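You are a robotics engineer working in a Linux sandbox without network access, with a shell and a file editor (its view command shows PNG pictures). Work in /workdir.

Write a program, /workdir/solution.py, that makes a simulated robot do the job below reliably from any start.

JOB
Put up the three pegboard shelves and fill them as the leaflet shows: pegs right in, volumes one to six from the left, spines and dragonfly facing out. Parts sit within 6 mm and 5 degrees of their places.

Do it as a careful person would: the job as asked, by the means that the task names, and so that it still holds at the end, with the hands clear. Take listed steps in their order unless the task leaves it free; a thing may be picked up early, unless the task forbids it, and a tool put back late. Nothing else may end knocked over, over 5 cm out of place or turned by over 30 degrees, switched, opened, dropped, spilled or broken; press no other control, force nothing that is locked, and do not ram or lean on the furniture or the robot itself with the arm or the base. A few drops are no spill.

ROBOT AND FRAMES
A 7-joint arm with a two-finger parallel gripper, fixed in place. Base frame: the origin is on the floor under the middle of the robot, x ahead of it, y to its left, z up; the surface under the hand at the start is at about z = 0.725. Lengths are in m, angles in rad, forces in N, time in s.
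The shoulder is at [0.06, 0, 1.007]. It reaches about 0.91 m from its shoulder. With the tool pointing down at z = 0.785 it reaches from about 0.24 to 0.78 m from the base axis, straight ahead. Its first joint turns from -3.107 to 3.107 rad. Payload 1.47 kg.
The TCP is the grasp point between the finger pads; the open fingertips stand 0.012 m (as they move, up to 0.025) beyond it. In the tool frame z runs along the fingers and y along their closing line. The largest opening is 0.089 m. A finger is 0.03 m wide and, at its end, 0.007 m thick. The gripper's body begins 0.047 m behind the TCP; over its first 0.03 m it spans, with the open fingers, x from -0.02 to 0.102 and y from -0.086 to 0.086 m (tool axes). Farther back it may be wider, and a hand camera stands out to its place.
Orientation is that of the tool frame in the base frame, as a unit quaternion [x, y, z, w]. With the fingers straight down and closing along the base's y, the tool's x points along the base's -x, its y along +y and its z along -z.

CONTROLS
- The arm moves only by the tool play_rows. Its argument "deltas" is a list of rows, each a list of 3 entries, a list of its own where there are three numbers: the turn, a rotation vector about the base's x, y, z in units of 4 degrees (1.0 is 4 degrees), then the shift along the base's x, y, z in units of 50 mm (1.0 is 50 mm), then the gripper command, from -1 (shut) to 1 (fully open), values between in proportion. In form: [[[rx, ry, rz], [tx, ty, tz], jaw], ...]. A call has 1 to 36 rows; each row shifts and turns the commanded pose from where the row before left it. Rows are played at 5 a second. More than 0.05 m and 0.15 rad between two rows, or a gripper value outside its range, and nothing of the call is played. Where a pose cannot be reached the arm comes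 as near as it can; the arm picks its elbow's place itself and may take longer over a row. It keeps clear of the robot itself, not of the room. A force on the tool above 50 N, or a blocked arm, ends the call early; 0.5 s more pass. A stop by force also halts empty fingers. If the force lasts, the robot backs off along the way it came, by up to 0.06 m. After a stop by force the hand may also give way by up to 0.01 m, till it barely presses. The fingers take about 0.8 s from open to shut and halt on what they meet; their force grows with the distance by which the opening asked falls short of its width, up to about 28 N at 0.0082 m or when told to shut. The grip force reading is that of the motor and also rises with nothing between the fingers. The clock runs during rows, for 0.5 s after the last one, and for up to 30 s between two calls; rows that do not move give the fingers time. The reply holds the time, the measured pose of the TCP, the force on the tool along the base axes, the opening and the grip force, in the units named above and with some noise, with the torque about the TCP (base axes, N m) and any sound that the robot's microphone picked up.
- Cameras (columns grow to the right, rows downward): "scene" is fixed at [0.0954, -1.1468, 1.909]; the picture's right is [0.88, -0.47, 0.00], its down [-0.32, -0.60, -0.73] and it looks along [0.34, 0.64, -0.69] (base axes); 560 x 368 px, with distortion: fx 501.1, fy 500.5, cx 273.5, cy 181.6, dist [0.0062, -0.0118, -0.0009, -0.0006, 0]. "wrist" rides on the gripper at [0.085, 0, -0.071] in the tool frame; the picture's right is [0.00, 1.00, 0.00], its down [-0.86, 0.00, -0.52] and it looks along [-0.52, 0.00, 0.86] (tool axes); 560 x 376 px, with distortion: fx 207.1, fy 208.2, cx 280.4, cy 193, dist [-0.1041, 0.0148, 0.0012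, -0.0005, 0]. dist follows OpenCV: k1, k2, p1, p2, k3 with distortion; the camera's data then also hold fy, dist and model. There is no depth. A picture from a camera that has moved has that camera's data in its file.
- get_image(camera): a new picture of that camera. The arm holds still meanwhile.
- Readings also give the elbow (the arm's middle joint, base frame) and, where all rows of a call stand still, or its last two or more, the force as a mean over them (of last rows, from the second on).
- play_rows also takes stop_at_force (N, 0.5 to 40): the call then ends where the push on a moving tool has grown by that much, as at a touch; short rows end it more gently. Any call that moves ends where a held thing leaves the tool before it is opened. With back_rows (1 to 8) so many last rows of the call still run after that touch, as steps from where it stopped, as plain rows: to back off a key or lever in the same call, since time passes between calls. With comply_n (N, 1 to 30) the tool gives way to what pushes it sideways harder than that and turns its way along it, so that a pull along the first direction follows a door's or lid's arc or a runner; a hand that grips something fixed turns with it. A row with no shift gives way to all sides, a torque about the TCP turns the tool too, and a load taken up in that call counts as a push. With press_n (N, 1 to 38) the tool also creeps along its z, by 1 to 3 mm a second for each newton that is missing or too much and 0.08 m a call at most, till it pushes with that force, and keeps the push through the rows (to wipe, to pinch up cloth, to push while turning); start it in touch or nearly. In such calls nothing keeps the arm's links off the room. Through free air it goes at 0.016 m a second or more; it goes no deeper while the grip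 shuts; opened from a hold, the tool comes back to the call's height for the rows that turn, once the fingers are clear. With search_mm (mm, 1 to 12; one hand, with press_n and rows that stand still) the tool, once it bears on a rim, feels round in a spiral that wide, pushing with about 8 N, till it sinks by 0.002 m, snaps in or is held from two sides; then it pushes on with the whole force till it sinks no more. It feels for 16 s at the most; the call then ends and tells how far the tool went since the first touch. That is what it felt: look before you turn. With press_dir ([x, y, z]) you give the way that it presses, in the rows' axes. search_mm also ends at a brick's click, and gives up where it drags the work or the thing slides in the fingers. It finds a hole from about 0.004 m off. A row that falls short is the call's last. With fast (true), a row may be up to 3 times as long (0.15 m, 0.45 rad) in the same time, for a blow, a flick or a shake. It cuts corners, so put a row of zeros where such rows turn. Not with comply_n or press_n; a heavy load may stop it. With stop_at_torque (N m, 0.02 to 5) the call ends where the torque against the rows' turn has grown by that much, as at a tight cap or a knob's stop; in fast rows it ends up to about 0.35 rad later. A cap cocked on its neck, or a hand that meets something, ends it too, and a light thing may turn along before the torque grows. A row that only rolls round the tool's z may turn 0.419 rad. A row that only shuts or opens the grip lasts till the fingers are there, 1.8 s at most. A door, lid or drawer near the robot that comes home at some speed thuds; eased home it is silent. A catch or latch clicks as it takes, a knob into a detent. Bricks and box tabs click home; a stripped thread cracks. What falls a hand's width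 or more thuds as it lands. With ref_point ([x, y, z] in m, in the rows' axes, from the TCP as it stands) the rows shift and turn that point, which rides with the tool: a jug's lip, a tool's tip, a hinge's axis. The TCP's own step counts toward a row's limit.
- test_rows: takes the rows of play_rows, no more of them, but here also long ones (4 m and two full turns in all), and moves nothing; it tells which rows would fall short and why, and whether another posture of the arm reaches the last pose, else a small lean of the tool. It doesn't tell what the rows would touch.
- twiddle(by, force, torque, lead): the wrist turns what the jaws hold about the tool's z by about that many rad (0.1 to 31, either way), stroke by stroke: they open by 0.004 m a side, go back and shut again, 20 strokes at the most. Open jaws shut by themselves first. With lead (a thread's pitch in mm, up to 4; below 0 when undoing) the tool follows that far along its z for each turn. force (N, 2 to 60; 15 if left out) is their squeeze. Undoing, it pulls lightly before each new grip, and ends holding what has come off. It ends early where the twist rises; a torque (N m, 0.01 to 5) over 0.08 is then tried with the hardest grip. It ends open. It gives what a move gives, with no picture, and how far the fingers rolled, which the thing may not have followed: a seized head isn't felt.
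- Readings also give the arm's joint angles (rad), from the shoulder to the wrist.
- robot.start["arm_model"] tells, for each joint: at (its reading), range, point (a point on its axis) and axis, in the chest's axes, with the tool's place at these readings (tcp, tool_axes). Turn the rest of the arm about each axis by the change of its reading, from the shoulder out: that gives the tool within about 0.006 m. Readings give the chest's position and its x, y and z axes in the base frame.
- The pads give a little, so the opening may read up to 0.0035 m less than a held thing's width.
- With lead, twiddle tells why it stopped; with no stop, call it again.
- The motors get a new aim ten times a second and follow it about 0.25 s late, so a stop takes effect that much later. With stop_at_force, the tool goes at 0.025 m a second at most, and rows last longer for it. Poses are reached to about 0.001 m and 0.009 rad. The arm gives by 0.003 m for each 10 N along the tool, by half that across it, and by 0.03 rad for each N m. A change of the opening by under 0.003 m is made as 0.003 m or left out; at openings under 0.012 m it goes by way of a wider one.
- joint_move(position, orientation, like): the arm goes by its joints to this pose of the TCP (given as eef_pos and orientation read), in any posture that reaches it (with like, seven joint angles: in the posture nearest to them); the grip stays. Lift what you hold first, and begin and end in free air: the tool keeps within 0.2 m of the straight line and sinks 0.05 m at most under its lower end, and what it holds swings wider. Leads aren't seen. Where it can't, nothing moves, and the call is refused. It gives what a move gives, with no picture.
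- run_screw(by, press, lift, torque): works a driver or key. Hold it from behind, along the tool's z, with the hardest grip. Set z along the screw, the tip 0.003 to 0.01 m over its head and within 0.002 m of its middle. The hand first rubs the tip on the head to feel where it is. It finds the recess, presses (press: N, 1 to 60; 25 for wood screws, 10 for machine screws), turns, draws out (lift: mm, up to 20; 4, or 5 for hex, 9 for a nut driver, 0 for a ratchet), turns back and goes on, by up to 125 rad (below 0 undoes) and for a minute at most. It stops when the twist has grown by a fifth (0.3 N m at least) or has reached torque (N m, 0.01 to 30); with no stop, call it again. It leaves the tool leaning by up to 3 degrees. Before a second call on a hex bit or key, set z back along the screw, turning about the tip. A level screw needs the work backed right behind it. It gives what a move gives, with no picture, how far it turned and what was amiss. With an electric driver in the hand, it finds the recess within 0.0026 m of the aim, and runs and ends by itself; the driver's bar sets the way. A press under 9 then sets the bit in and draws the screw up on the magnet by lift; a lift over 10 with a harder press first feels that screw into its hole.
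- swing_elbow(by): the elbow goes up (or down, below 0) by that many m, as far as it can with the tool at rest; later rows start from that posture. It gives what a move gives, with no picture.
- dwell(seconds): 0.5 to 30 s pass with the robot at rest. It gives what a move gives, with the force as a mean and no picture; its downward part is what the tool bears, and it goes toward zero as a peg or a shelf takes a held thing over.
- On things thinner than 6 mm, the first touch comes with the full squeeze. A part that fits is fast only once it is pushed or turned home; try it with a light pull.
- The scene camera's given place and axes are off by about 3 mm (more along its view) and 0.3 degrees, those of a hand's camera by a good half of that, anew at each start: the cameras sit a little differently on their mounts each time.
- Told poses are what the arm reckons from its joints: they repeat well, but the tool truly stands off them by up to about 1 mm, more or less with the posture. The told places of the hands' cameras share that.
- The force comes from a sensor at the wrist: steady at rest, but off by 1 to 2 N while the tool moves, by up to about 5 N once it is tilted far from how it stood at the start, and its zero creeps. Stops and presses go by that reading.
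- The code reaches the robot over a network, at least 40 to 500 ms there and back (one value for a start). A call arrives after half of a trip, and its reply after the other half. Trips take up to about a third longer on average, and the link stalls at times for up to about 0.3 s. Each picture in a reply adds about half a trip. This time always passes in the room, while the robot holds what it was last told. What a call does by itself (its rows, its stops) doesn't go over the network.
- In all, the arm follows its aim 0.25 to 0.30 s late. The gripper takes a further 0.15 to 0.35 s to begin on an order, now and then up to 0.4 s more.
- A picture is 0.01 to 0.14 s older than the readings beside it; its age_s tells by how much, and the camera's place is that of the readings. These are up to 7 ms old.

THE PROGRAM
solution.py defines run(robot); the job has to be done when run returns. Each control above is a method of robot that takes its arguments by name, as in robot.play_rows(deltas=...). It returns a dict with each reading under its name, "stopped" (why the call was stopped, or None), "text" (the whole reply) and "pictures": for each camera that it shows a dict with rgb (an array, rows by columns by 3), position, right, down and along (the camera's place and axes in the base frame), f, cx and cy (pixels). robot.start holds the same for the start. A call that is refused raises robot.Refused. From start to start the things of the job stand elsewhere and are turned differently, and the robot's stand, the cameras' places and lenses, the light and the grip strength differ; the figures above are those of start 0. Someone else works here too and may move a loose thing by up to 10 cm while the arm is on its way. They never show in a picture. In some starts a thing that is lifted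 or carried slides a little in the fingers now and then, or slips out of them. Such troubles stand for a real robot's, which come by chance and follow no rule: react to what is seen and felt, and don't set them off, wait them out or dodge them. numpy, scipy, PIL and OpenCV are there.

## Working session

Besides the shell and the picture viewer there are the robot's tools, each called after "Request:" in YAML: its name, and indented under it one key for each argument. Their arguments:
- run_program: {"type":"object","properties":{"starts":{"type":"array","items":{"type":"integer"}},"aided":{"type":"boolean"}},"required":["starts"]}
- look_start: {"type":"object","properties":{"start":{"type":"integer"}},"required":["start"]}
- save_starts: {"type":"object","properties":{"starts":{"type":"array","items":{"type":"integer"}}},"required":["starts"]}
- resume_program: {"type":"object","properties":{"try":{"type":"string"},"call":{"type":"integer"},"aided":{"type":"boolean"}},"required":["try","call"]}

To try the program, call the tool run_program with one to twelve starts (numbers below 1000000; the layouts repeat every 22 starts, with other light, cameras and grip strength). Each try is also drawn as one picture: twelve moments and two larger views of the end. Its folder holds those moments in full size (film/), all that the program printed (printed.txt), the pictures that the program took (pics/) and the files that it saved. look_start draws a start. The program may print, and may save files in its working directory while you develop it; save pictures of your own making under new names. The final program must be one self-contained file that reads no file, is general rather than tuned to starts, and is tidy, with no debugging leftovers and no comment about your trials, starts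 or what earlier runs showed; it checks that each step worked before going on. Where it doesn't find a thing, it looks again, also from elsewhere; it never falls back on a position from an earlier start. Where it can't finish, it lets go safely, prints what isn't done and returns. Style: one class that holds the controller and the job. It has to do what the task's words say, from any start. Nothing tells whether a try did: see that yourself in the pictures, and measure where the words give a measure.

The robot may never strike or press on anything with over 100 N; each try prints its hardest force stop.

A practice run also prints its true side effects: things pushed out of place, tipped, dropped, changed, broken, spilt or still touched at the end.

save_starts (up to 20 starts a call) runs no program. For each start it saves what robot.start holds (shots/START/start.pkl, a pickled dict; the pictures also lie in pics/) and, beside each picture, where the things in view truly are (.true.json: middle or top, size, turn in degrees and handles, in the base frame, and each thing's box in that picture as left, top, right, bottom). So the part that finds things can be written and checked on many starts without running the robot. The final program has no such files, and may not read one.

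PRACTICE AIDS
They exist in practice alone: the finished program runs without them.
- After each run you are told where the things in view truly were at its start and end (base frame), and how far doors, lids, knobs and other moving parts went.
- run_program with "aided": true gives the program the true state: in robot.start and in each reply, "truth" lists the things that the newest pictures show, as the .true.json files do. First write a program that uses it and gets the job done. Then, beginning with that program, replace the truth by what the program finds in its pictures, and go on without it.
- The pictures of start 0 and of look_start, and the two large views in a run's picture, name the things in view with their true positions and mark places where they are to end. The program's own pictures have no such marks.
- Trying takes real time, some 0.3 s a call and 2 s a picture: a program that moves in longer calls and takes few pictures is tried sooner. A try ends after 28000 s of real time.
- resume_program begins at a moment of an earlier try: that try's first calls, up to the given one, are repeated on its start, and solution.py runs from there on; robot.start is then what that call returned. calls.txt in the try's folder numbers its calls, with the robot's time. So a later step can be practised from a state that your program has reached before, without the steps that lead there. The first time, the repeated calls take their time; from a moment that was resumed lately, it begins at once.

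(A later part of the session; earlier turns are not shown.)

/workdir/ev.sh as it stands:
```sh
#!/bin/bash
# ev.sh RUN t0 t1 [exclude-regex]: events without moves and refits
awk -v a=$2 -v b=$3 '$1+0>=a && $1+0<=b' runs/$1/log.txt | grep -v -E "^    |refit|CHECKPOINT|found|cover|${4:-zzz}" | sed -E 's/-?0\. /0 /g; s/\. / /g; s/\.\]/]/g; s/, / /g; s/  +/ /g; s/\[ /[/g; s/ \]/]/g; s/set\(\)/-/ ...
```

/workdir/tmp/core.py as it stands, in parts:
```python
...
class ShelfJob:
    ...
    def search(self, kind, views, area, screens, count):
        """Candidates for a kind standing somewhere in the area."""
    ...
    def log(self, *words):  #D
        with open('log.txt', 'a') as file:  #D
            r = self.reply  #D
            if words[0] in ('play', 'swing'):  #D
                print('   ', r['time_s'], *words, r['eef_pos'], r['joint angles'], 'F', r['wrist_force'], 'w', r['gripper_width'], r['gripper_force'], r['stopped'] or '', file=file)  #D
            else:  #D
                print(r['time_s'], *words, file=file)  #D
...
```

```bash
cd /workdir && ./ev.sh 032_start223 2080 2440 zzz 170 | head -50; awk '$1+0>=2240 && $1+0<=2330' runs/032_start223/log.txt | grep "^    " | cut -c1-60,115-200 | head -40; cat mont.py | head -30
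```

```text
2120.7 INSPECT volume 6 [-2.5 -1.8 0 0 0 -0.1] True 
2120.7 plan right bookend (- 21.7 [0.741 -0.22] '' [0.0 0.0 26.0] 'slanted' [-0.0 -0.0 1.0] 0.039 [17.0 -1.0 -6.0] [0.82 0.09 -0.56])
2150.6 learn right bookend [0 0 0] 0.08 0.17 
2155.5 SLID right bookend 1 0.15 0.33 [-3 0 -18 0 1 0] 
2158.3 grip right bookend 1 0.14 0.31 [-5 -1 -22 0 4 0] 
2158.3 SLID right bookend 2 0.16 0.37 [-1 0 -20 0 -4 -0] 
2168.0 SLID right bookend 1 0.16 0.32 [-3 0 -11 0 -1 0] 
2170.8 SLID right bookend 1 0.16 0.35 [-2 0 -25 0 -1 0] 
2170.8 SLID right bookend 2 0.13 0.34 [-2 0 -22 0 -1 0] 
2183.1 grip right bookend 1 0.33 0.36 [2 0 -6 0 -1 -0] 
2191.4 released off [0 0.3 9.5 0.2 -0.1 0.1]
2205.1 INSPECT right bookend [-18.1 -29 0 0 0 0.3]  
2228.0 pushed right bookend [-0.1 0.2 -0.4 -0.1 0.4 -0.1]
2243.1 INSPECT right bookend [-29.9 -10.3 0 0 0 0]  
2257.8 pushed right bookend [0.4 -0.2 -0.5 -0.2 0 0.1]
2268.0 INSPECT right bookend [-30 2.2 0 0 0 1.7]  
2284.2 pushed right bookend [-1.8 -1.9 0.4 -0.1 0.1 -0.2]
2297.0 INSPECT right bookend [-3.9 -2.1 0 0 0 -0.4]  
2311.7 pushed right bookend [-1.1 -1.2 -0.1 0.2 0.1 -0.2]
2325.3 INSPECT right bookend [-3.4 -2.4 0 0 0 -0.1]  
2336.9 pushed right bookend [-0.8 -0.8 -0.4 -0.1 0.2 -0.3]
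2348.8 INSPECT right bookend [-2.9 -5.3 0 0 0 3.5]  
2364.2 pushed right bookend [-0.7 0.7 -0.1 0.2 -0.1 0]
2376.0 TROUBLE the right bookend does not stand where it was left 
2379.1 SEEK right bookend [0.758 -0.19 0.868]
2405.3 sighted [0.774 -0.193 0.852] 0.61 0.58
2432.4 FOUND right bookend [0.774 -0.192 0.852] up [1 0 0.03] 0.59 [1 0 -0.02 0 1] 
2432.4 plan right bookend None
2432.4 plan right bookend None
2432.4 loose right bookend None None
2432.4 TROUBLE there is no way to take the right bookend to its place 
    2243.1 play 12 {} [0.642, -0.2229, 0.94] [-1.74, 1.312, 3] w 0.0 11.7 
    2248.0 play 16 {} [0.6322, -0.2975, 0.9322] [-1.778, 1.3 0.1] w 0.0 11.2 
    2254.0 play 25 {'stop_at_force': 13} [0.7176, -0.2571, 0785] F [-0.9, -0.2, 0.2] w 0.0 11.7 
    2255.2 play 1 {} [0.7165, -0.2567, 0.8517] [-1.464, 1.430.0] w 0.0 11.3 
    2257.8 play 8 {'stop_at_force': 12} [0.7165, -0.2352, 0.33] F [-0.9, -0.1, 0.3] w 0.0 11.1 
    2259.2 play 1 {} [0.7161, -0.2507, 0.8505] [-1.461, 1.410.3] w 0.0 11.5 
    2261.4 play 5 {} [0.6329, -0.2952, 0.9317] [-1.777, 1.340.1] w 0.0 11.3 
    2264.2 swing like [-1.35  0.34  1.02  2.13 -1.94  0.16   0.998, 2.129, -1.937, 0.147, 1.693] F [-0.8, 0.0, 0.6] w 0.0 11.2 
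    2268.0 swing like [-0.34  0.67 -0.54  1.59 -1.7  -1.03  4, -0.541, 1.585, -1.709, -1.031, 1.237] F [-1.2, -0.1, 0.0] w 0.0 11.0 
    2273.0 play 16 {} [0.5787, -0.1887, 0.9361] [-0.305, 0.2 0.4] w 0.0 11.5 
    2279.0 play 25 {'stop_at_force': 13} [0.6717, -0.1883, 0.14] F [-0.8, 0.0, 0.6] w 0.0 10.8 
    2280.2 play 1 {} [0.6702, -0.1878, 0.8551] [-0.255, 0.66 0.4] w 0.0 11.0 
    2284.2 play 15 {'stop_at_force': 12} [0.7111, -0.1901, 0.21] F [-4.6, -1.1, 0.7] w 0.0 11.1 
    2285.6 play 1 {} [0.698, -0.1876, 0.8562] [-0.283, 0.709 0.2] w 0.0 11.2 
    2287.7 play 5 {} [0.5774, -0.1875, 0.9344] [-0.307, 0.270.0] w 0.0 11.2 
    2291.1 swing like [ 0.19  0.27 -0.51  2.28 -0.32 -0.27  -0.548, 2.269, -0.415, -0.265, 0.501] F [-1.1, 0.1, 0.4] w 0.0 11.1 
    2294.9 swing like [ 0.06  0.34 -0.54  2.03  0.88  0.44 -, -0.515, 2.033, 0.859, 0.431, -1.124] F [-0.7, -0.1, 0.3] w 0.0 11.4 
    2297.0 swing like [ 0.    0.36 -0.54  1.93  1.44  0.74 -, -0.508, 1.929, 1.426, 0.73, -1.841] F [-1.0, -0.4, 0.4] w 0.0 10.9 
    2302.3 play 16 {} [0.6047, -0.1925, 0.9356] [0.03, 0.1270.4] w 0.0 11.0 
    2308.3 play 25 {'stop_at_force': 13} [0.6969, -0.1933, 06] F [-0.9, -0.3, -0.5] w 0.0 11.0 
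    2309.4 play 1 {} [0.6972, -0.1923, 0.8551] [0.026, 0.55,3] w 0.0 10.8 
    2311.7 play 6 {'stop_at_force': 12} [0.7118, -0.1937, 0.72] F [-4.1, -1.3, 0.6] w 0.0 11.3 
    2312.8 play 1 {} [0.6995, -0.1922, 0.8556] [0.023, 0.553.0] w 0.0 11.5 
    2315.0 play 5 {} [0.6036, -0.1929, 0.9353] [0.028, 0.1263] w 0.0 10.7 
    2318.2 swing like [-1.49 -0.47  1.17  2.12  1.93  0.38 -42, 1.166, 2.112, 1.92, 0.347, -1.11] F [-1.2, -0.5, 1.0] w 0.0 11.5 
    2320.4 swing like [-2.14 -0.73  1.85  2.07  1.88  0.38 -7, 1.812, 2.079, 1.892, 0.419, -1.265] F [-1.1, -0.5, 0.5] w 0.0 11.2 
    2323.5 swing like [-1.33  0.03  0.95  1.99  1.32  0.44 -1, 0.967, 1.988, 1.318, 0.44, -1.576] F [-1.1, -0.1, 0.4] w 0.0 11.3 
    2325.3 swing like [-0.99  0.37  0.59  1.95  1.07  0.45 -2, 0.574, 1.95, 1.089, 0.45, -1.723] F [-0.9, -0.5, 0.4] w 0.0 11.0 
    2328.8 swing like [ 0.12  0.14 -0.49  2.22  2.04  0.39 -, -0.464, 2.222, 2.04, 0.384, -0.653] F [-1.4, -0.1, 0.5] w 0.0 11.3 
"""python mont.py RUN cols t1 t2 ... [crop=x0,x1,y0,y1] [k=scale]: wrist pictures nearest to the given times"""
import sys,glob,viz,cv2,numpy as np
run='runs/'+sys.argv[1]; c=int(sys.argv[2])
fs=sorted(glob.glob(run+'/pics/*.png'),key=lambda f:int(f.split('/')[-1].split('_')[0])); fs=[f for f in fs if '/000_' not in f]
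ts=np.array([float(l.split()[1]) for l in open(run+'/calls.txt') if 'get_image' in l])[-len(fs):]
o=dict(a.split('=') for a in sys.argv[3:] if '=' in a); ims=[]
for t in [float(a) for a in sys.argv[3:] if '=' not in a]:
    f=fs[np.abs(ts-t).argmin()]; im=cv2.imread(f)[:,:,::-1].copy(); im=cv2.resize(im,(560,376))
    if 'crop' in o: x0,x1,y0,y1=map(int,o['crop'].split(',')); im=im[y0:y1,x0:x1]
    k=float(o.get('k',1)); im=cv2.resize(im,None,fx=k,fy=k,interpolation=cv2.INTER_CUBIC if k>1 else cv2.INTER_AREA)
    cv2.putText(im,f.split('/')[-1][:3]+' %d'%t,(5,15),0,0.5,(255,0,0),1); ims.append(im)
viz.save('tmp/m.png',viz.grid(ims,c))
```

```bash
cd /workdir && python mont.py 032_start223 3 2205 2243 2268 2294.9 2297 2325 crop=160,420,80,290 k=1.7
```

```text
(no output)
```

View /workdir/tmp/m.png

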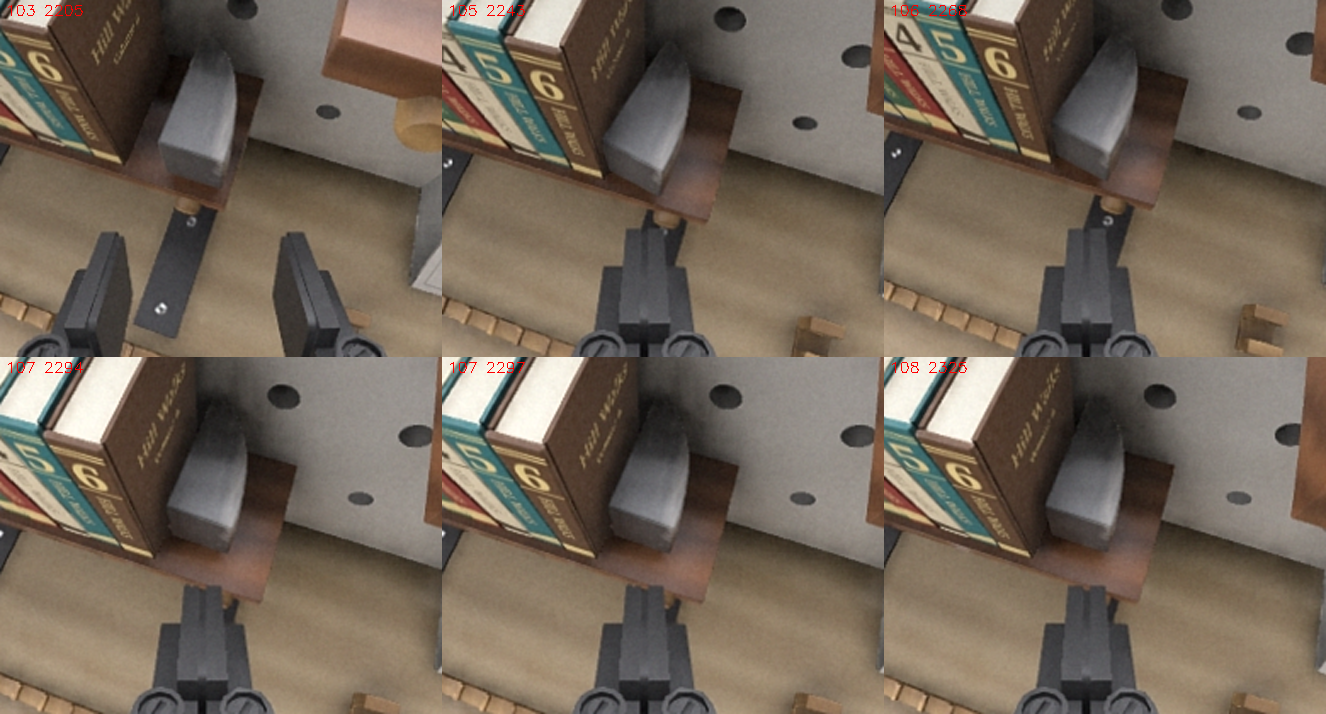

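```bash
cd /workdir && grep get_image runs/032_start223/calls.txt | awk '$2>2120 && $2<2210 {printf "%s ", $2}'; echo; awk '$1+0>=2120 && $1+0<=2206' runs/032_start223/log.txt | grep -E "refit" | cut -c1-160; awk '$1+0>=2135 && $1+0<=2196' runs/032_start223/log.txt | grep "^    " | sed -E 's/\[[^]]*,[^]]*,[^]]*,[^]]*,[^]]*,[^]]*,[^]]*\]//' | cut -c1-170; python mont.py 032_start223 4 $(grep get_image runs/032_start223/calls.txt | awk '$2>2121 && $2<2195 {printf "%s ", $2}') k=0.7
```

```text
2121.1 2131.4 2140.0 2151.0 2156.0 2158.8 2168.6 2171.4 2183.5 2202.2 2205.5 
2120.7 refit volume 6 2 0.011 [-1.1 -0.2  0.  -0.   0.  -0.1] 0.63 210 
2120.7 refit volume 6 1 0.002 [-1.6  0.3  0.   0.   0.  -0.4] 0.63 114 
2120.7 refit volume 6 1 0.022 [-0.1  0.3  0.   0.  -0.  -0.3] 0.62 115 
2131.0 refit right bookend 1 0.011 [0.9 0.2 0.  0.  0.  0.6] 0.57 65 
2131.0 refit right bookend 1 0.002 [-0.  -0.   0.   0.   0.  -0.1] 0.57 65 
2131.0 refit right bookend 1 0.022 [0. 0. 0. 0. 0. 0.] 0.57 65 
2139.6 refit right bookend 2 0.011 [ 0.2  0.1  0.   0.   0.  -0. ] 0.62 130 
2139.6 refit right bookend 1 0.002 [0.1 0.1 0.  0.  0.  0. ] 0.59 65 
2139.6 refit right bookend 1 0.022 [0.1 0.1 0.  0.  0.  0.1] 0.58 65 
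2205.1 refit right bookend 2 0.011 [ 1.9  0.6  0.  -0.  -0.   0.2] 0.33 136 
2205.1 refit right bookend 1 0.002 [-0.3 -0.3  0.   0.   0.   1.3] 0.3 63 
2205.1 refit right bookend 1 0.022 [-12.7 -10.7   0.   -0.    0.   -0.4] 0.33 60 
    2138.4 play 28 {'stop_at_force': 13} [0.3722, 0.2305, 0.8065]  F [-0.8, -0.1, 0.3] w 0.0777 0.1 
    2139.6 play 1 {} [0.3709, 0.2311, 0.8067]  F [-0.9, -0.2, 0.4] w 0.0777 0.0 
    2141.5 play 1 {} [0.3706, 0.2295, 0.8058]  F [-0.6, -0.7, 0.4] w 0.0777 0.0 
    2145.3 play 14 {'stop_at_force': 8} [0.4177, 0.2357, 0.7607]  F [-0.9, -0.3, 0.5] w 0.0777 0.1 
    2146.6 play 1 {} [0.4164, 0.2363, 0.7591]  F [-0.7, -0.5, 0.8] w 0.0777 0.0 
    2149.2 play 1 {} [0.416, 0.236, 0.7602]  F [-1.5, -0.8, 3.3] w 0.0416 20.0 
    2150.6 play 2 {} [0.4159, 0.2361, 0.7602]  F [-1.6, -1.0, 3.8] w 0.0412 20.0 
    2153.3 play 5 {} [0.3817, 0.2314, 0.7941]  F [-1.1, -0.6, -1.8] w 0.0393 16.1 
    2155.5 play 6 {} [0.2977, 0.2206, 0.9234]  F [-1.0, -0.1, -2.6] w 0.0393 20.5 
    2158.3 play 3 {} [0.2978, 0.2209, 0.963]  F [-0.9, -0.2, -3.0] w 0.0393 20.5 
    2162.6 play 8 {'stop_at_force': 13} [0.2979, 0.2208, 0.9232]  F [-0.4, -0.3, -2.8] w 0.0393 20.7 
    2168.0 play 21 {} [0.6034, -0.2183, 0.9233]  F [-0.8, -0.2, -2.6] w 0.0393 20.2 
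    2170.8 play 3 {} [0.6035, -0.2192, 0.9641]  F [-1.2, -0.7, -2.6] w 0.0393 20.9 
    2175.5 play 9 {'stop_at_force': 13} [0.6031, -0.2183, 0.9227]  F [-1.0, -0.4, -2.7] w 0.0393 21.3 
    2177.0 play 2 {} [0.6068, -0.2194, 0.9449]  F [-1.1, -0.1, -2.7] w 0.0393 20.1 
    2183.1 play 25 {'stop_at_force': 13} [0.727, -0.2195, 0.915]  F [-1.0, -0.5, -2.7] w 0.0393 20.2 
    2186.9 play 9 {'stop_at_force': 7} [0.7275, -0.219, 0.8943]  F [-0.4, -0.1, 4.0] w 0.0393 20.5 
    2188.1 play 1 {} [0.7274, -0.219, 0.8943]  F [-0.7, -0.2, 8.5] w 0.0393 20.2 
    2189.3 play 1 {} [0.7274, -0.2191, 0.8943]  F [-0.4, 0.6, 10.3] w 0.0393 20.8 
    2191.4 play 22 {'stop_at_force': 5} [0.7266, -0.2191, 0.8943]  F [0.3, -0.3, 1.0] w 0.0393 20.8 stopped in row 5: the force on the tool changed by as much as was aske
    2193.0 play 1 {} [0.7262, -0.2203, 0.8933]  F [-1.2, -0.4, 0.4] w 0.0521 0.0 
    2194.8 play 4 {} [0.6721, -0.218, 0.9328]  F [-1.0, -0.3, 0.3] w 0.0521 0.1 
```

View /workdir/tmp/m.png

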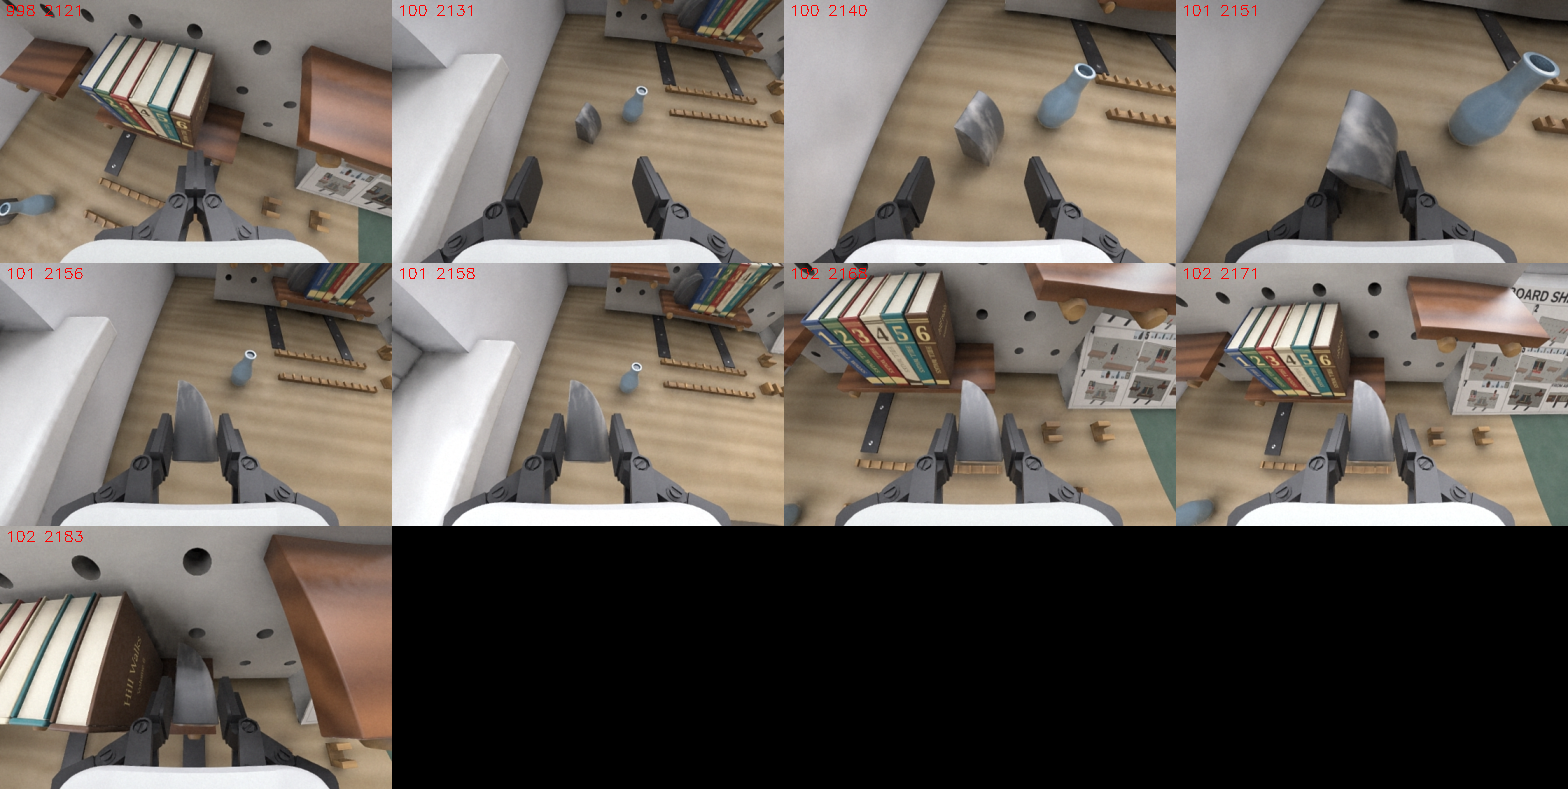

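```bash
cd /workdir && cat > t_learn.py <<'E'
import glob,re,sys,collections
rows=[]
for f in sorted(glob.glob('runs/03[0-9]_start*/log.txt')+glob.glob('runs/029_start1*/log.txt')):
    L=[l for l in open(f) if not l.startswith('    ') or 'play' in l]
    plan=None
    for k,l in enumerate(L):
        m=re.match(r'([\d.]+) plan (.*?) \(set\(\), ([\d.]+), \[.*?\], \'(.*?)\', \[(.*?)\], \'(.*?)\', \[(.*?)\], ([\d.]+), \[(.*?)\], \[(.*?)\]',l)
        if m: plan=m
        m=re.match(r'([\d.]+) learn (.*?) \[(.*?)\] ([-\d.]+) ([-\d.]+)',l)
        if m and plan:
            w=re.search(r' w ([\d.]+)',L[k-1]); ev=[]
            w2=None
            for l2 in L[k+1:k+200]:
                if w2 is None and ' w ' in l2: w2=re.search(r' w ([\d.]+)',l2).group(1)
                if 'SLID' in l2 and ' 2 ' in l2[:40] and 'SLID' not in ev: ev.append('SLID')
                if 'TROUBLE' in l2: ev.append(l2.split('TROUBLE')[1].strip()[-28:]); break
                if 'released' in l2: ev.append('rel %s'%l2.split('[')[1].split()[2]); break
            rows.append((m.group(2),f.split('/')[1].replace('_start','_'),m.group(1),plan.group(4),plan.group(5).replace('.0',''),plan.group(9).replace('.0',''),float(m.group(4)),float(m.group(5)),w and w.group(1),w2,' '.join(ev)))
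if sys.argv[1]=='stat':
    import numpy as np
    by=collections.defaultdict(list)
    for r in rows: by[re.sub(r' ?\d|left |right ','',r[0])].append(max(r[6],r[7]))
    for k,v in by.items(): print(k,len(v),np.percentile(v,[0,2,5,10,50]).round(2))
elif sys.argv[1]=='low':
    for r in rows:
        if max(r[6],r[7])<float(sys.argv[2]): print(*r,sep='|')
else:
    for r in rows:
        if re.search(sys.argv[1],r[0]): print(*r[1:],sep='|')
E
python t_learn.py stat; python t_learn.py 'right bookend' | cut -c1-130 | head -60
```

```text
volume 398 [0.   0.22 0.25 0.29 0.38]
bookend 132 [0.   0.11 0.14 0.17 0.29]
peg 204 [0.12 0.13 0.14 0.17 0.24]
vase 52 [0.21 0.23 0.24 0.26 0.35]
long board 54 [0.   0.   0.   0.   0.02]
board 72 [0.1  0.1  0.11 0.12 0.17]
frame 49 [0.08 0.08 0.15 0.23 0.34]
029_100|1974.3||0, 0, 0|17, -1, 4|0.32|0.32|0.038|0.038|rel 2.
029_101|1495.6||0, 0, 0|17, -1, -6|0.26|0.26|0.0397|0.0397|rel 0.9
029_102|490.4|aside|0, 0, 0|0, -4, 5|0.43|0.43|0.048|0.048|rel 0.6
029_102|1696.0||0, 0, 0|17, -1, -6|0.21|0.21|0.0396|0.0396|rel -0.3
029_103|1643.8|aside|0, 0, 0|0, -4, 5|0.3|0.31|0.0481|0.0481|rel 0.1
029_103|1701.4||0, 0, 14|17, -1, -6|0.08|0.17|0.0412|0.0396|SLID rel -3.3
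029_104|435.7|aside|0, 0, 0|0, -4, 5|0.48|0.48|0.048|0.048|d slipped out of the fingers
029_104|1825.4|aside|-14, -0, -0|13, -1, -22|0.36|0.36|0.0391|0.0391|rel 0.1
029_104|1884.3||0, 0, 0|17, -1, -6|0.25|0.25|0.0396|0.0396|rel 0.7
030_0|3446.5||0, 0, 14|17, -1, 4|0.27|0.27|0.0381|0.0381|the arm found no way there
030_0|3502.5||0, 0, 0|17, -1, -6|0.29|0.29|0.0395|0.0395|rel 0.9
030_105|2033.7|aside|0, 0, 0|0, -4, 5|0.29|0.29|0.0479|0.0479|rel 0.4
030_105|2083.7||0, 0, 0|17, -1, -6|0.15|0.15|0.0399|0.0399|SLID rel 0.7
030_106|1961.2|aside|0, 0, 0|0, -4, 5|0.47|0.47|0.048|0.048|rel 0.4
030_106|2017.6||0, 0, 0|17, -1, -6|0.23|0.23|0.0396|0.0396|rel -0.1
030_107|462.5|aside|0, 0, 0|0, -4, 5|0.42|0.42|0.0479|0.0479|rel -0.4
030_107|1545.4||0, 0, 0|17, -1, -6|0.18|0.18|0.0395|0.0395|rel -0.1
030_108|1508.9|aside|0, 0, 0|-0, -1, 3|0.19|0.19|0.0382|0.0382|rel -0.1
030_108|3519.4||0, 0, 0|17, -1, -6|0.24|0.24|0.0398|0.0398|rel 0.3
030_109|395.3|aside|0, 0, 0|0, 6, 6|0.42|0.42|0.0479|0.0479|SLID rel -0.1
030_109|1785.0||0, 0, 0|17, -1, -6|0.3|0.3|0.04|0.04|rel -0.1
030_110|1800.6|aside|0, 0, 0|0, 6, 6|0.39|0.39|0.0481|0.0481|rel 0.1
030_110|1850.7||0, 0, 0|17, -1, -6|0.26|0.26|0.0397|0.0397|rel -0.1
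030_111|1797.4||0, 0, 14|17, -1, -6|0.11|0.15|None|0.0412|rel -0.
030_112|1536.5|aside|0, 0, 0|0, -4, 5|0.4|0.4|0.048|0.048|rel 0.
030_112|1584.5||0, 0, 0|17, -1, 4|0.16|0.16|0.0387|0.0387|rel 0.1
030_113|5946.5||0, 0, 26|17, -1, 4|0.1|0.12|None|0.0384|SLID rel 3.1
030_114|1472.3|aside|0, 0, 0|0, -4, 5|0.24|0.24|0.0479|0.0479|rel 0.
030_114|1518.8||0, 0, 0|17, -1, -6|0.23|0.23|0.0401|0.0401|SLID rel 0.1
030_115|1582.2|aside|0, 0, 0|0, -4, 5|0.4|0.4|0.048|0.048|rel -0.4
030_115|1647.7||0, 0, 0|17, -1, -6|0.16|0.17|0.0398|0.0398|rel -0.
031_120|987.7|aside|0, 0, 0|0, -5, 17|0.58|0.58|0.0479|0.0479|rel -0.1
031_124|488.2|aside|0, 0, 0|0, -4, 5|0.34|0.34|0.0479|0.0479|dropped right bookend
031_124|5093.8|aside|0, 0, 0|-0, -14, -3|0.37|0.37|0.0479|0.0479|d slipped out of the fingers
031_124|5170.3|aside|0, 0, 0|-0, 11, 0|0.41|0.43|0.0479|0.0479|rel 11.7
031_124|5235.6|aside|0, 0, 0|0, -4, 5|0.34|0.34|0.0479|0.0479|rel 0.3
031_124|5283.4||0, 0, 0|17, -1, -6|0.32|0.32|0.0395|0.0395|d slipped out of the fingers
031_124|5362.1|aside|-0, 26, 0|-0, 10, 10|0.34|0.34|0.0479|0.0479|rel -0.4
031_124|5422.9||0, 0, 0|17, -1, -6|0.24|0.24|0.0399|0.0399|rel -0.9
031_130|3024.9||0, 0, 14|17, -1, -6|0.14|0.19|0.0411|0.04|dropped right bookend
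031_130|3110.9|aside|-14, 0, 0|13, -1, -22|0.35|0.35|0.0393|0.0393|rel -10.
031_130|3186.2|aside|-14, -0, 0|17, -1, -6|0.37|0.37|0.0395|0.0395|rel -1.3
031_130|3248.5||0, 0, 0|17, -1, -6|0.32|0.32|0.0395|0.0395|rel 0.
031_135|3946.3||0, 0, 26|17, -1, -6|0.1|0.12|None|0.0396|rel 2.2
032_223|2150.6||0, 0, 26|17, -1, -6|0.08|0.17|0.0412|0.0393|SLID rel 9.5
032_226|1808.8||0, 0, 26|17, -1, -6|0.08|0.17|0.0413|0.0413|rel -0.3
032_227|1830.2||0, 0, 0|17, -1, -6|0.32|0.32|0.0396|0.0396|SLID rel 1.1
032_228|1401.7||0, 0, 26|17, -1, -6|0.09|0.13|0.0412|0.0409|SLID rel -6.1
032_229|236.9|aside|0, 0, 14|5, -1, 6|0.35|0.35|0.0382|0.0382|SLID rel 0.3
032_229|1813.5||0, 0, 0|17, -1, -6|0.18|0.18|0.0396|0.0396|rel -0.
032_230|354.3|aside|0, 0, 0|0, -13, 3|0.0|0.0|0.048|0.048|rel 0.4
032_231|1628.9||0, 0, 0|17, -1, -6|0.27|0.27|0.0396|0.0396|rel -0.2
032_236|414.2|aside|0, 0, 0|5, -1, 6|0.21|0.26|0.0384|0.0384|rel -0.1
032_236|1907.2||0, 0, 0|17, -1, -6|0.17|0.17|0.0395|0.0395|SLID rel 0.1
032_237|1977.2|aside|0, 0, 0|0, -4, 5|0.36|0.36|0.0481|0.0481|rel 6.9
032_237|2036.3||0, 0, 14|17, -1, 4|0.07|0.1|0.0412|0.0384|d slipped out of the fingers
032_237|2116.3|aside|0, 0, 0|0, 8, 0|0.44|0.44|0.0481|0.0481|rel 0.6
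032_237|2176.8||0, 0, 0|17, -1, -6|0.2|0.2|0.0399|0.0397|d slipped out of the fingers
032_238|1572.5|aside|0, 0, 0|0, -4, 5|0.4|0.4|0.048|0.048|SLID rel -0.9
032_238|1624.9||0, 0, 0|17, -1, -6|0.21|0.21|0.0396|0.0396|rel -0.1
```

```bash
cd /workdir && echo twisted; python t_learn.py 'volume|frame|left bookend' | grep -v '|0, 0, 0|' | grep -v -E '\|-?0, -?0, -?0\|' | awk -F'|' '$3==""' | cut -c1-120 | head -50; echo low; python t_learn.py low 0.16 | grep -v -E "^peg|board|right bookend" | cut -c1-140 | head -30
```

```text
twisted
029_100|1895.6||0, 0, 12|-33, 0, 34|0.34|0.34|0.022|0.022|rel -1.
029_101|1065.3||0, 0, 12|-37, 0, 34|0.41|0.41|0.0221|0.0221|rel -0.8
029_101|1408.4||0, 0, 12|-44, 0, 34|0.52|0.52|0.0221|0.0221|rel -0.6
029_102|1216.0||0, 0, 24|-37, 0, 34|0.19|0.5|None|0.022|rel -0.8
029_104|1411.6||0, 0, 24|-44, 0, 34|0.48|0.48|0.0221|0.0221|rel -0.5
030_105|1149.9||0, 0, 14|-17, -1, -6|0.25|0.25|0.0393|0.0393|d slipped out of the fingers
030_106|1321.1||12, 2, 20|-40, 0, 34|0.45|0.45|0.022|0.022|rel -1.
030_107|975.6||0, 0, -14|-17, -1, -6|0.15|0.15|0.0416|0.0392|rel -2.7
030_107|1744.5||0, 0, 12|-5, 0, 2|0.1|0.09|0.0707|0.0707|rel 0.5
030_108|1403.4||0, 0, 14|-17, -1, -6|0.2|0.25|0.0394|0.0394|rel 0.7
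030_109|1163.0||0, 0, -14|-17, -1, -6|0.11|0.25|0.0392|0.0392|rel 0.3
030_109|1658.6||12, 2, 20|-37, 0, 34|0.4|0.4|0.022|0.022|rel -1.1
030_110|1183.1||0, 0, -14|-17, -1, -6|0.11|0.14|0.0416|0.0392|SLID rel -1.6
030_110|1714.5||0, 0, 12|-40, 0, 34|0.45|0.45|0.0219|0.0219|rel -0.8
030_113|3221.6||0, 0, 12|-40, 0, 34|0.41|0.41|0.022|0.022|2 slipped out of the fingers
030_114|949.3||0, 0, 14|-17, -1, 2|0.17|0.34|0.0384|0.0384|rel 0.7
030_115|1064.5||0, 0, -26|-17, -1, -6|0.06|0.19|0.0406|0.0406|rel 0.
030_115|1499.9||12, 2, 20|-37, 0, 34|0.4|0.4|0.0218|0.0218|rel -1.1
031_124|2856.6||0, 0, 24|-40, 0, 46|0.2|0.32|0.022|0.022|2 slipped out of the fingers
031_130|1768.8||12, 2, 20|-40, 0, 34|0.33|0.33|None|0.0229|SLID something stood in the way
031_130|2798.1||0, 0, 12|-44, 0, 34|0.41|0.41|0.0221|0.0221|dropped volume 6
031_135|2687.2||0, 0, 12|-40, 0, 34|0.44|0.44|0.022|0.022|dropped volume 2
032_223|1329.0||0, 0, 26|-17, -1, 4|0.12|0.26|0.0389|0.0389|rel 0.7
032_226|1395.2||0, 0, 24|-44, 0, 34|0.31|0.31|0.0221|0.0221|rel -0.3
032_227|1259.2||0, 0, -14|-17, -1, -6|0.19|0.33|0.0396|0.0396|rel 0.9
032_228|926.0||0, 0, -14|-17, -1, -6|0.14|0.26|0.0395|0.0395|rel 0.5
032_229|1147.2||0, 0, -14|-17, -1, -6|0.11|0.11|0.04|0.0396|rel 0.7
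032_236|1266.0||0, 0, 14|-17, -1, -6|0.21|0.21|0.0395|0.0395|rel 0.5
032_236|1395.7||0, 0, 24|-44, 0, 34|0.27|0.27|0.022|0.022|rel -0.1
032_237|1046.8||0, 0, 14|-17, -1, -6|0.11|0.3|0.0397|0.0397|rel 0.6
032_238|1077.6||0, 0, -14|-17, -1, -6|0.3|0.3|0.0392|0.0392|rel 0.5
032_238|1182.0||12, 2, 20|-40, 0, 34|0.48|0.48|0.022|0.022|rel -0.7
032_239|1169.8||0, 0, -14|-17, -1, -6|0.16|0.25|0.0397|0.0397|rel 0.2
032_239|2255.0||0, 0, 12|-40, 0, 34|0.31|0.3|0.0219|0.0219|SLID rel 3.9
032_239|2817.2||0, 0, 12|-5, 0, 2|0.07|0.08|0.0707|0.0707|rel -0.1
low
left bookend|030_107|975.6||0, 0, -14|-17, -1, -6|0.15|0.15|0.0416|0.0392|rel -2.7
frame|030_107|1744.5||0, 0, 12|-5, 0, 2|0.1|0.09|0.0707|0.0707|rel 0.5
volume 5|030_108|1866.0|aside|40, 0, 0|0, 0, 63|0.1|0.13|None|0.0218|rel 12.4
frame|030_110|1024.5|aside|0, 0, 0|0, 0, 9|0.05|0.08|0.0219|0.0219|rel 0.1
left bookend|030_110|1183.1||0, 0, -14|-17, -1, -6|0.11|0.14|0.0416|0.0392|SLID rel -1.6
left bookend|031_124|2631.3|aside|0, 0, 0|0, -13, 3|0.0|0.0|0.0479|0.0479|SLID rel 5.4
volume 4|031_124|4511.4|aside|0, 0, 0|-13, 0, 45|0.0|0.0|0.022|0.022|rel -1.5
left bookend|032_229|1147.2||0, 0, -14|-17, -1, -6|0.11|0.11|0.04|0.0396|rel 0.7
volume 2|032_237|1431.6|aside|0, 0, 40|56, 0, 25|0.04|0.12|0.0229|0.0229|rel 7.
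frame|032_239|2817.2||0, 0, 12|-5, 0, 2|0.07|0.08|0.0707|0.0707|rel -0.1
```

```bash
cd /workdir && ./ev.sh 032_start237 1940 2500 zzz 170 | head -60
```

```text
1942.5 pushed volume 6 [-0.1 -0.2 0.9 0.1 0.2 -0.3]
1952.1 INSPECT volume 6 [-2.5 0.6 0 0 0 -0.7] True 
1952.1 plan right bookend (- 6.0 [0.435 -0.599] 'aside' [0.0 0.0 0.0] 'straight' [0.0 0.0 1.0] 0.016 [0.0 -4.0 5.0] [0.0 0.0 -1.0])
1977.2 learn right bookend [0 0 0] 0.36 0.36 
1980.8 grip right bookend 1 0.64 0.64 [0 0 -1 0 -1 0] 
1988.2 SLID right bookend 1 0.52 0.63 [0 -3 -7 1 -1 0] 
1990.0 grip right bookend 1 0.58 0.63 [1 -2 -7 1 -1 1] 
1990.0 grip right bookend 2 0.57 0.56 [1 -2 -6 1 -1 0] 
2005.3 released off [0.1 0 6.9 -0.1 0.2 -0.3]
2017.8 REMEASURE right bookend [0 0 0 0 0 1] up [0 0 1] 0.55 
2017.8 plan right bookend (- 10.4 [0.742 -0.219] '' [0.0 0.0 14.0] 'straight' [-0.0 -0.0 1.0] 0.028 [17.0 -1.0 4.0] [0.6 -0.57 -0.56])
2036.3 learn right bookend [0 0 0] 0.07 0.1 
2039.8 grip right bookend 1 0.3 0.36 [0 0 -6 -3 -4 -0] 
2046.4 TROUBLE the right bookend slipped out of the fingers 
2047.7 SEEK right bookend [0.619 -0.241 0.929]
2073.5 sighted [0.611 -0.231 0.759] 0.61 0.61
2092.1 FOUND right bookend [0.611 -0.231 0.759] up [-0.05 0.96 0.29] 0.61 [1 0 -0.02 0 0] 
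2092.1 plan right bookend (- 4.6 [0.555 0.211] 'aside' [0.0 0.0 0.0] 'straight' [0.0 0.0 1.0] 0.016 [0.0 8.0 0.0] [0.46 0.11 -0.88])
2116.3 learn right bookend [-0.6 -0.1 0] 0.44 0.44 
2119.7 grip right bookend 1 0.65 0.66 [0 0 1 0 1 0] 
2125.7 grip right bookend 1 0.54 0.51 [-1 2 -1 2 1 -0] 
2138.5 released off [0 0.2 0.6 0.2 0 0]
2156.8 REMEASURE right bookend [0 0 0 0 0 1] up [0 0 1] 0.55 
2156.8 plan right bookend (- 8.5 [0.742 -0.219] '' [0.0 0.0 0.0] 'straight' [-0.0 -0.0 1.0] 0.016 [17.0 -1.0 -6.0] [0.76 0.34 -0.56])
2176.8 learn right bookend [-0.3 -0.1 0] 0.2 0.2 
2180.5 grip right bookend 1 0.62 0.56 [0 0 1 -1 1 0] 
2185.5 TROUBLE the right bookend slipped out of the fingers 
2186.8 SEEK right bookend [0.636 -0.036 0.929]
2211.9 sighted [0.72 0.051 0.74] 0.59 0.59
2231.2 FOUND right bookend [0.72 0.051 0.74] up [-0.05 -0.92 -0.38] 0.6 [1 0 -0.01 0 0] 
2231.2 plan right bookend None
2231.2 plan right bookend None
2231.2 loose right bookend None None
2231.2 TROUBLE there is no way to take the right bookend to its place 
2260.3 refused [-1.23 1.08 1.62 2.84 0.66 -1.3 -1.2] [0.503 0.036 0.912]
2263.7 plan right bookend None
2263.7 plan right bookend None
2263.7 loose right bookend None None
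2263.7 TROUBLE there is no way to take the right bookend to its place 
2293.9 refused [-1.23 1.08 1.62 2.84 0.66 -1.3 -1.2] [0.503 0.036 0.912]
2296.3 plan right bookend None
2296.3 plan right bookend None
2296.3 loose right bookend None None
2296.3 TROUBLE there is no way to take the right bookend to its place 
2324.5 refused [-1.23 1.08 1.62 2.84 0.66 -1.3 -1.2] [0.503 0.036 0.912]
2327.4 plan right bookend None
2327.4 plan right bookend None
2327.4 loose right bookend None None
2327.4 TROUBLE there is no way to take the right bookend to its place 
2353.6 refused [-1.23 1.08 1.62 2.84 0.66 -1.3 -1.2] [0.503 0.036 0.912]
2356.8 plan plant (- 2.8 [0.762 -0.339] '' [0.0 0.0 60.0] 'straight' [0.0 0.0 1.0] 0.016 [-7.0 0.0 0.0] [0.41 0.71 -0.57])
2398.4 released off [0.1 0.4 0.3 0 0 0.3]
2407.2 INSPECT plant [-0.2 0.3 0 0 0 0.3] True 
2407.2 plan frame (- 2.1 [0.777 0.171] '' [0.0 0.0 0.0] 'straight' [0.0 0.0 1.0] 0.016 [-5.0 0.0 2.0] [0.02 -0.79 -0.62])
2427.8 learn frame [0 -0.4 0] 0.36 0.36 
2431.3 grip frame 1 0.49 0.49 [0 -1 0 -2 0 -0] 
2437.5 SLID frame 1 0.39 0.56 [0 0 -4 0 0 -0] 
2439.3 SLID frame 1 0.41 0.52 [2 0 -4 0 -4 -0] 
2439.3 SLID frame 2 0.4 0.58 [-1 0 -4 0 1 0] 
2448.3 grip frame 1 0.67 0.69 [2 0 1 0 -3 -0] 
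```

```bash
cd /workdir && python mont.py 032_start237 3 $(grep get_image runs/032_start237/calls.txt | awk '$2>2190 && $2<2235 {printf "%s ", $2}') k=0.9; cat t_why.py | head -40; cat t_cov.py | head -60; cat t_fall.py | head -70
```

```text
from t_state import *
for a in sys.argv[1:]:
    j,th=load(a); w=j.world(th); rows=[]
    for p in j.picks(th,False):
        at=th.T@p.entry
        hand=C.hand_boxes(min(p.width+C.ROOMS[-1],C.OPENING)); hand[:,3,:3]+=C.HAND_MARGINS[:,None]
        G=np.array([C.box_gaps(C.posed(at,hand[k:k+1]),w.boxes) for k in range(len(hand))])
        G[:,[k for k,o in enumerate(w.owners) if o]]=1
        h,b=np.unravel_index(G.argmin(),G.shape)
        rows.append((round(G.min()*1000,1),h,b,at[:3,2].round(2),round(p.width*1000),round(p.cost,1),round(j.stretch(at),2),(p.hold.T[:3,3]*1000).round(),(C.carried(C.inverse(j.board),w.boxes[b,:3,3])*1000).round()))
    rows.sort(key=lambda r:-r[0]); print(len(rows))
    for r in rows[:8]: print(*r)
"""synthetic falls: t_cov.py seed... (suffix v = verbose)"""
from t_state import *
import io,contextlib,signal
RUNS=['029_start101','029_start102','029_start103']+['030_start%d'%n for n in (105,106,107,109,110,111,112,113,114,115)]
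def setup(seed):
    rng=np.random.default_rng(seed)
    while True:
        run=rng.choice(RUNS); kind=rng.choice(['book','bookend','frame','vase','plant'],p=[.55,.2,.1,.07,.08])
        S=[s for s in states(run) if not s[1].startswith(('sought','loose')) and [t for t in s[2]['things'] if t.name==s[1]][0].kind==kind and all(t.T is not None for t in s[2]['things'])]
        if not S: continue
        t,label,st=S[rng.integers(len(S))]
        with contextlib.redirect_stdout(io.StringIO()): j,th=load(f"{run.replace('_start','_')}:{t}")
        if j.shelved(th,th.T): continue
        a=th.T[:3,3].copy(); b=j.on_board(th.goal,-.12)[:3,3]
        first=[x for x in j.things if not x.placed][0]
        if first is not th: b=C.carried(j.board,np.array([-.42,-.55,0]))
        u=min(1,rng.random()*1.6); ang=[np.arctan2(p[1],p[0]) for p in(a,b)]; r=[np.hypot(*p[:2]) for p in(a,b)]
        an,rr=ang[0]+u*(ang[1]-ang[0]),r[0]+u*(r[1]-r[0]); p=np.r_[rr*np.cos(an),rr*np.sin(an)]+rng.normal(0,.06,2)
        st=C.STANCES[kind]
        down={'book':[C.EY,-C.EY]*5+[C.EX,-C.EX],'frame':[C.EX,-C.EX]*4+[C.EY,C.EZ],'bookend':st[1:],'vase':st[1:],'plant':st[1:]}[kind]; down=down[rng.integers(len(down))]
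        A=C.turn(C.EZ*rng.uniform(0,6.28))@C.attitude(down); th.T=C.shift(*p,C.TABLE-j.foot(th,A)[2])@A
        x=C.carried(C.inverse(j.board),th.T[:3,3])
        if x[0]<C.TABLE_EDGE+.03 or x[0]>-.02: continue
        w=j.world(th); B=w.boxes; low=B[:,2,3]+(np.abs(B[:,2,:3])*B[:,3,:3]).sum(1)<C.TABLE+.06
        if j.upper_face(th) is not None:
            th.T=j.settled(th,j.levelled(th,j.board),B[low])
            if j.upper_face(th) is None: continue
        pts=C.carried(th.T,th.shape.edges[:,:3]); ins=np.einsum('bji,bnj->bni',B[:,:3,:3],pts-B[:,None,:3,3]); depth=(B[:,None,3,:3]-np.abs(ins)).min(2).max(1)
        if depth.max()>.004 or C.box_gaps(C.posed(th.T,th.shape.box),B[~low]).min()<-.004: continue
        th.unsure=th.movable=True; th.placed=False; j.t0=time.process_time()
        return j,th,first is th,f"{seed} {run[4:].replace('start','')}:{int(t)} {label} {(x[:2]*1000).round()} z{(th.T[2,3]-C.TABLE)*1000:.0f} up{th.T[2,:3].round(1)}"
def late(*a): raise TimeoutError
if __name__=='__main__':
  signal.signal(signal.SIGALRM,late)
  for a in sys.argv[1:]:
    j,th,final,text=setup(int(a.rstrip('v'))); out=io.StringIO(); res='FAILED'; signal.alarm(400)
    with contextlib.redirect_stdout(sys.stdout if a.endswith('v') else out):
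        try:
            for k in range(9):
                if th.placed or not final and th.T[2,2]>.99: res='ok'; break
                try:
                    if j.held: j.park(th)
                    elif not (j.advance(th) is None if final else j.set_aside(th)): break
                except RuntimeError as e:
                    print('set() loose x ERR')
                    if 'no way to take' in str(e): raise
        except RuntimeError as e: res='FAILED '+str(e)[:25]
        except (TimeoutError,SystemExit): res='FAILED slow'
    L=out.getvalue().splitlines()
    acts=[(l.split('loose ')[1].split(' (')[0].split()[-1] if 'loose' in l else 'aside' if 'aside' in l else 'final') for l in L if 'set()' in l and 'route' not in l and 'shift' not in l]
    print(res,text,round(time.process_time()-j.t0),'s',' '.join(acts),flush=True)
"""mock recovery from the poses in which things were found after drops; 'N' = case, 'N:x,y,yaw' = that book flat at mm/deg"""
from t_plan import *
import copy
S=pickle.load(open('tmp/seeks.pkl','rb')); P=pickle.load(open('tmp/polished.pkl','rb'))
class K(J):
    def remeasure(s,th):
        if s.upper_face(th) is None or s.shelved(th,th.T): return
        B=s.world(th).boxes; low=B[:,2,3]+(np.abs(B[:,2,:3])*B[:,3,:3]).sum(1)<C.TABLE+.06
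        th.T=s.settled(th,s.levelled(th,s.board),B[low])
    def log(s,*w):
        if w[0]=='plan': print(' ',round(time.process_time()-s.t0),w[1],*(w[2] or ['None']))
        elif w[0] in('TROUBLE','loose','route','shift'): print(' ',round(time.process_time()-s.t0),*w)
def case(a):
    n=int(a.split(':')[0]); c=S[n]; st=copy.deepcopy(c['state'])
    r=Mock(pickle.load(open(f"shots/{int(c['run'].split('start')[1])%22}/start.pkl",'rb'))); j=K(r)
    for k in ('T','q','board','fixed','things'): setattr(j,k,st[k])
    j.fixed[0]=C.posed(j.board,C.TABLE_TOP)[0]
    r.bind(j); j.t0=time.process_time()
    for t in j.things: t.shape=C.KINDS[t.kind]; t.unsure=False; t.setbacks=0
    th=j.named(c['name']); th.T=P.get(n); th.movable=th.unsure=True
    if ':' in a:
        v=list(map(float,a.split(':')[1].split(','))); x,y,yaw=v[:3]
        down=C.STANCES[th.kind][int(v[3])] if len(v)>3 else C.EY
        A=C.attitude(down); z=-j.foot(th,A)[2]+(v[4]/1000 if len(v)>4 else 0)
        th.T=j.board@C.shift(x/1000,y/1000,z)@C.turn(C.EZ*yaw*C.DEG)@A
    return j,th
if __name__=='__main__':
  for a in sys.argv[1:]:
    j,th=case(a); print('==',a,th.name,(C.carried(C.inverse(j.board),th.T[:3,3])*1000).round(),th.T[2,:3].round(2))
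    try:
        for k in range(7):
            if not th.placed: j.advance(th)
        print('OK' if th.placed else 'FAILED',round(j.robot.t),round(time.process_time()-j.t0))
    except RuntimeError as e: print('FAILED',e,round(time.process_time()-j.t0))
```

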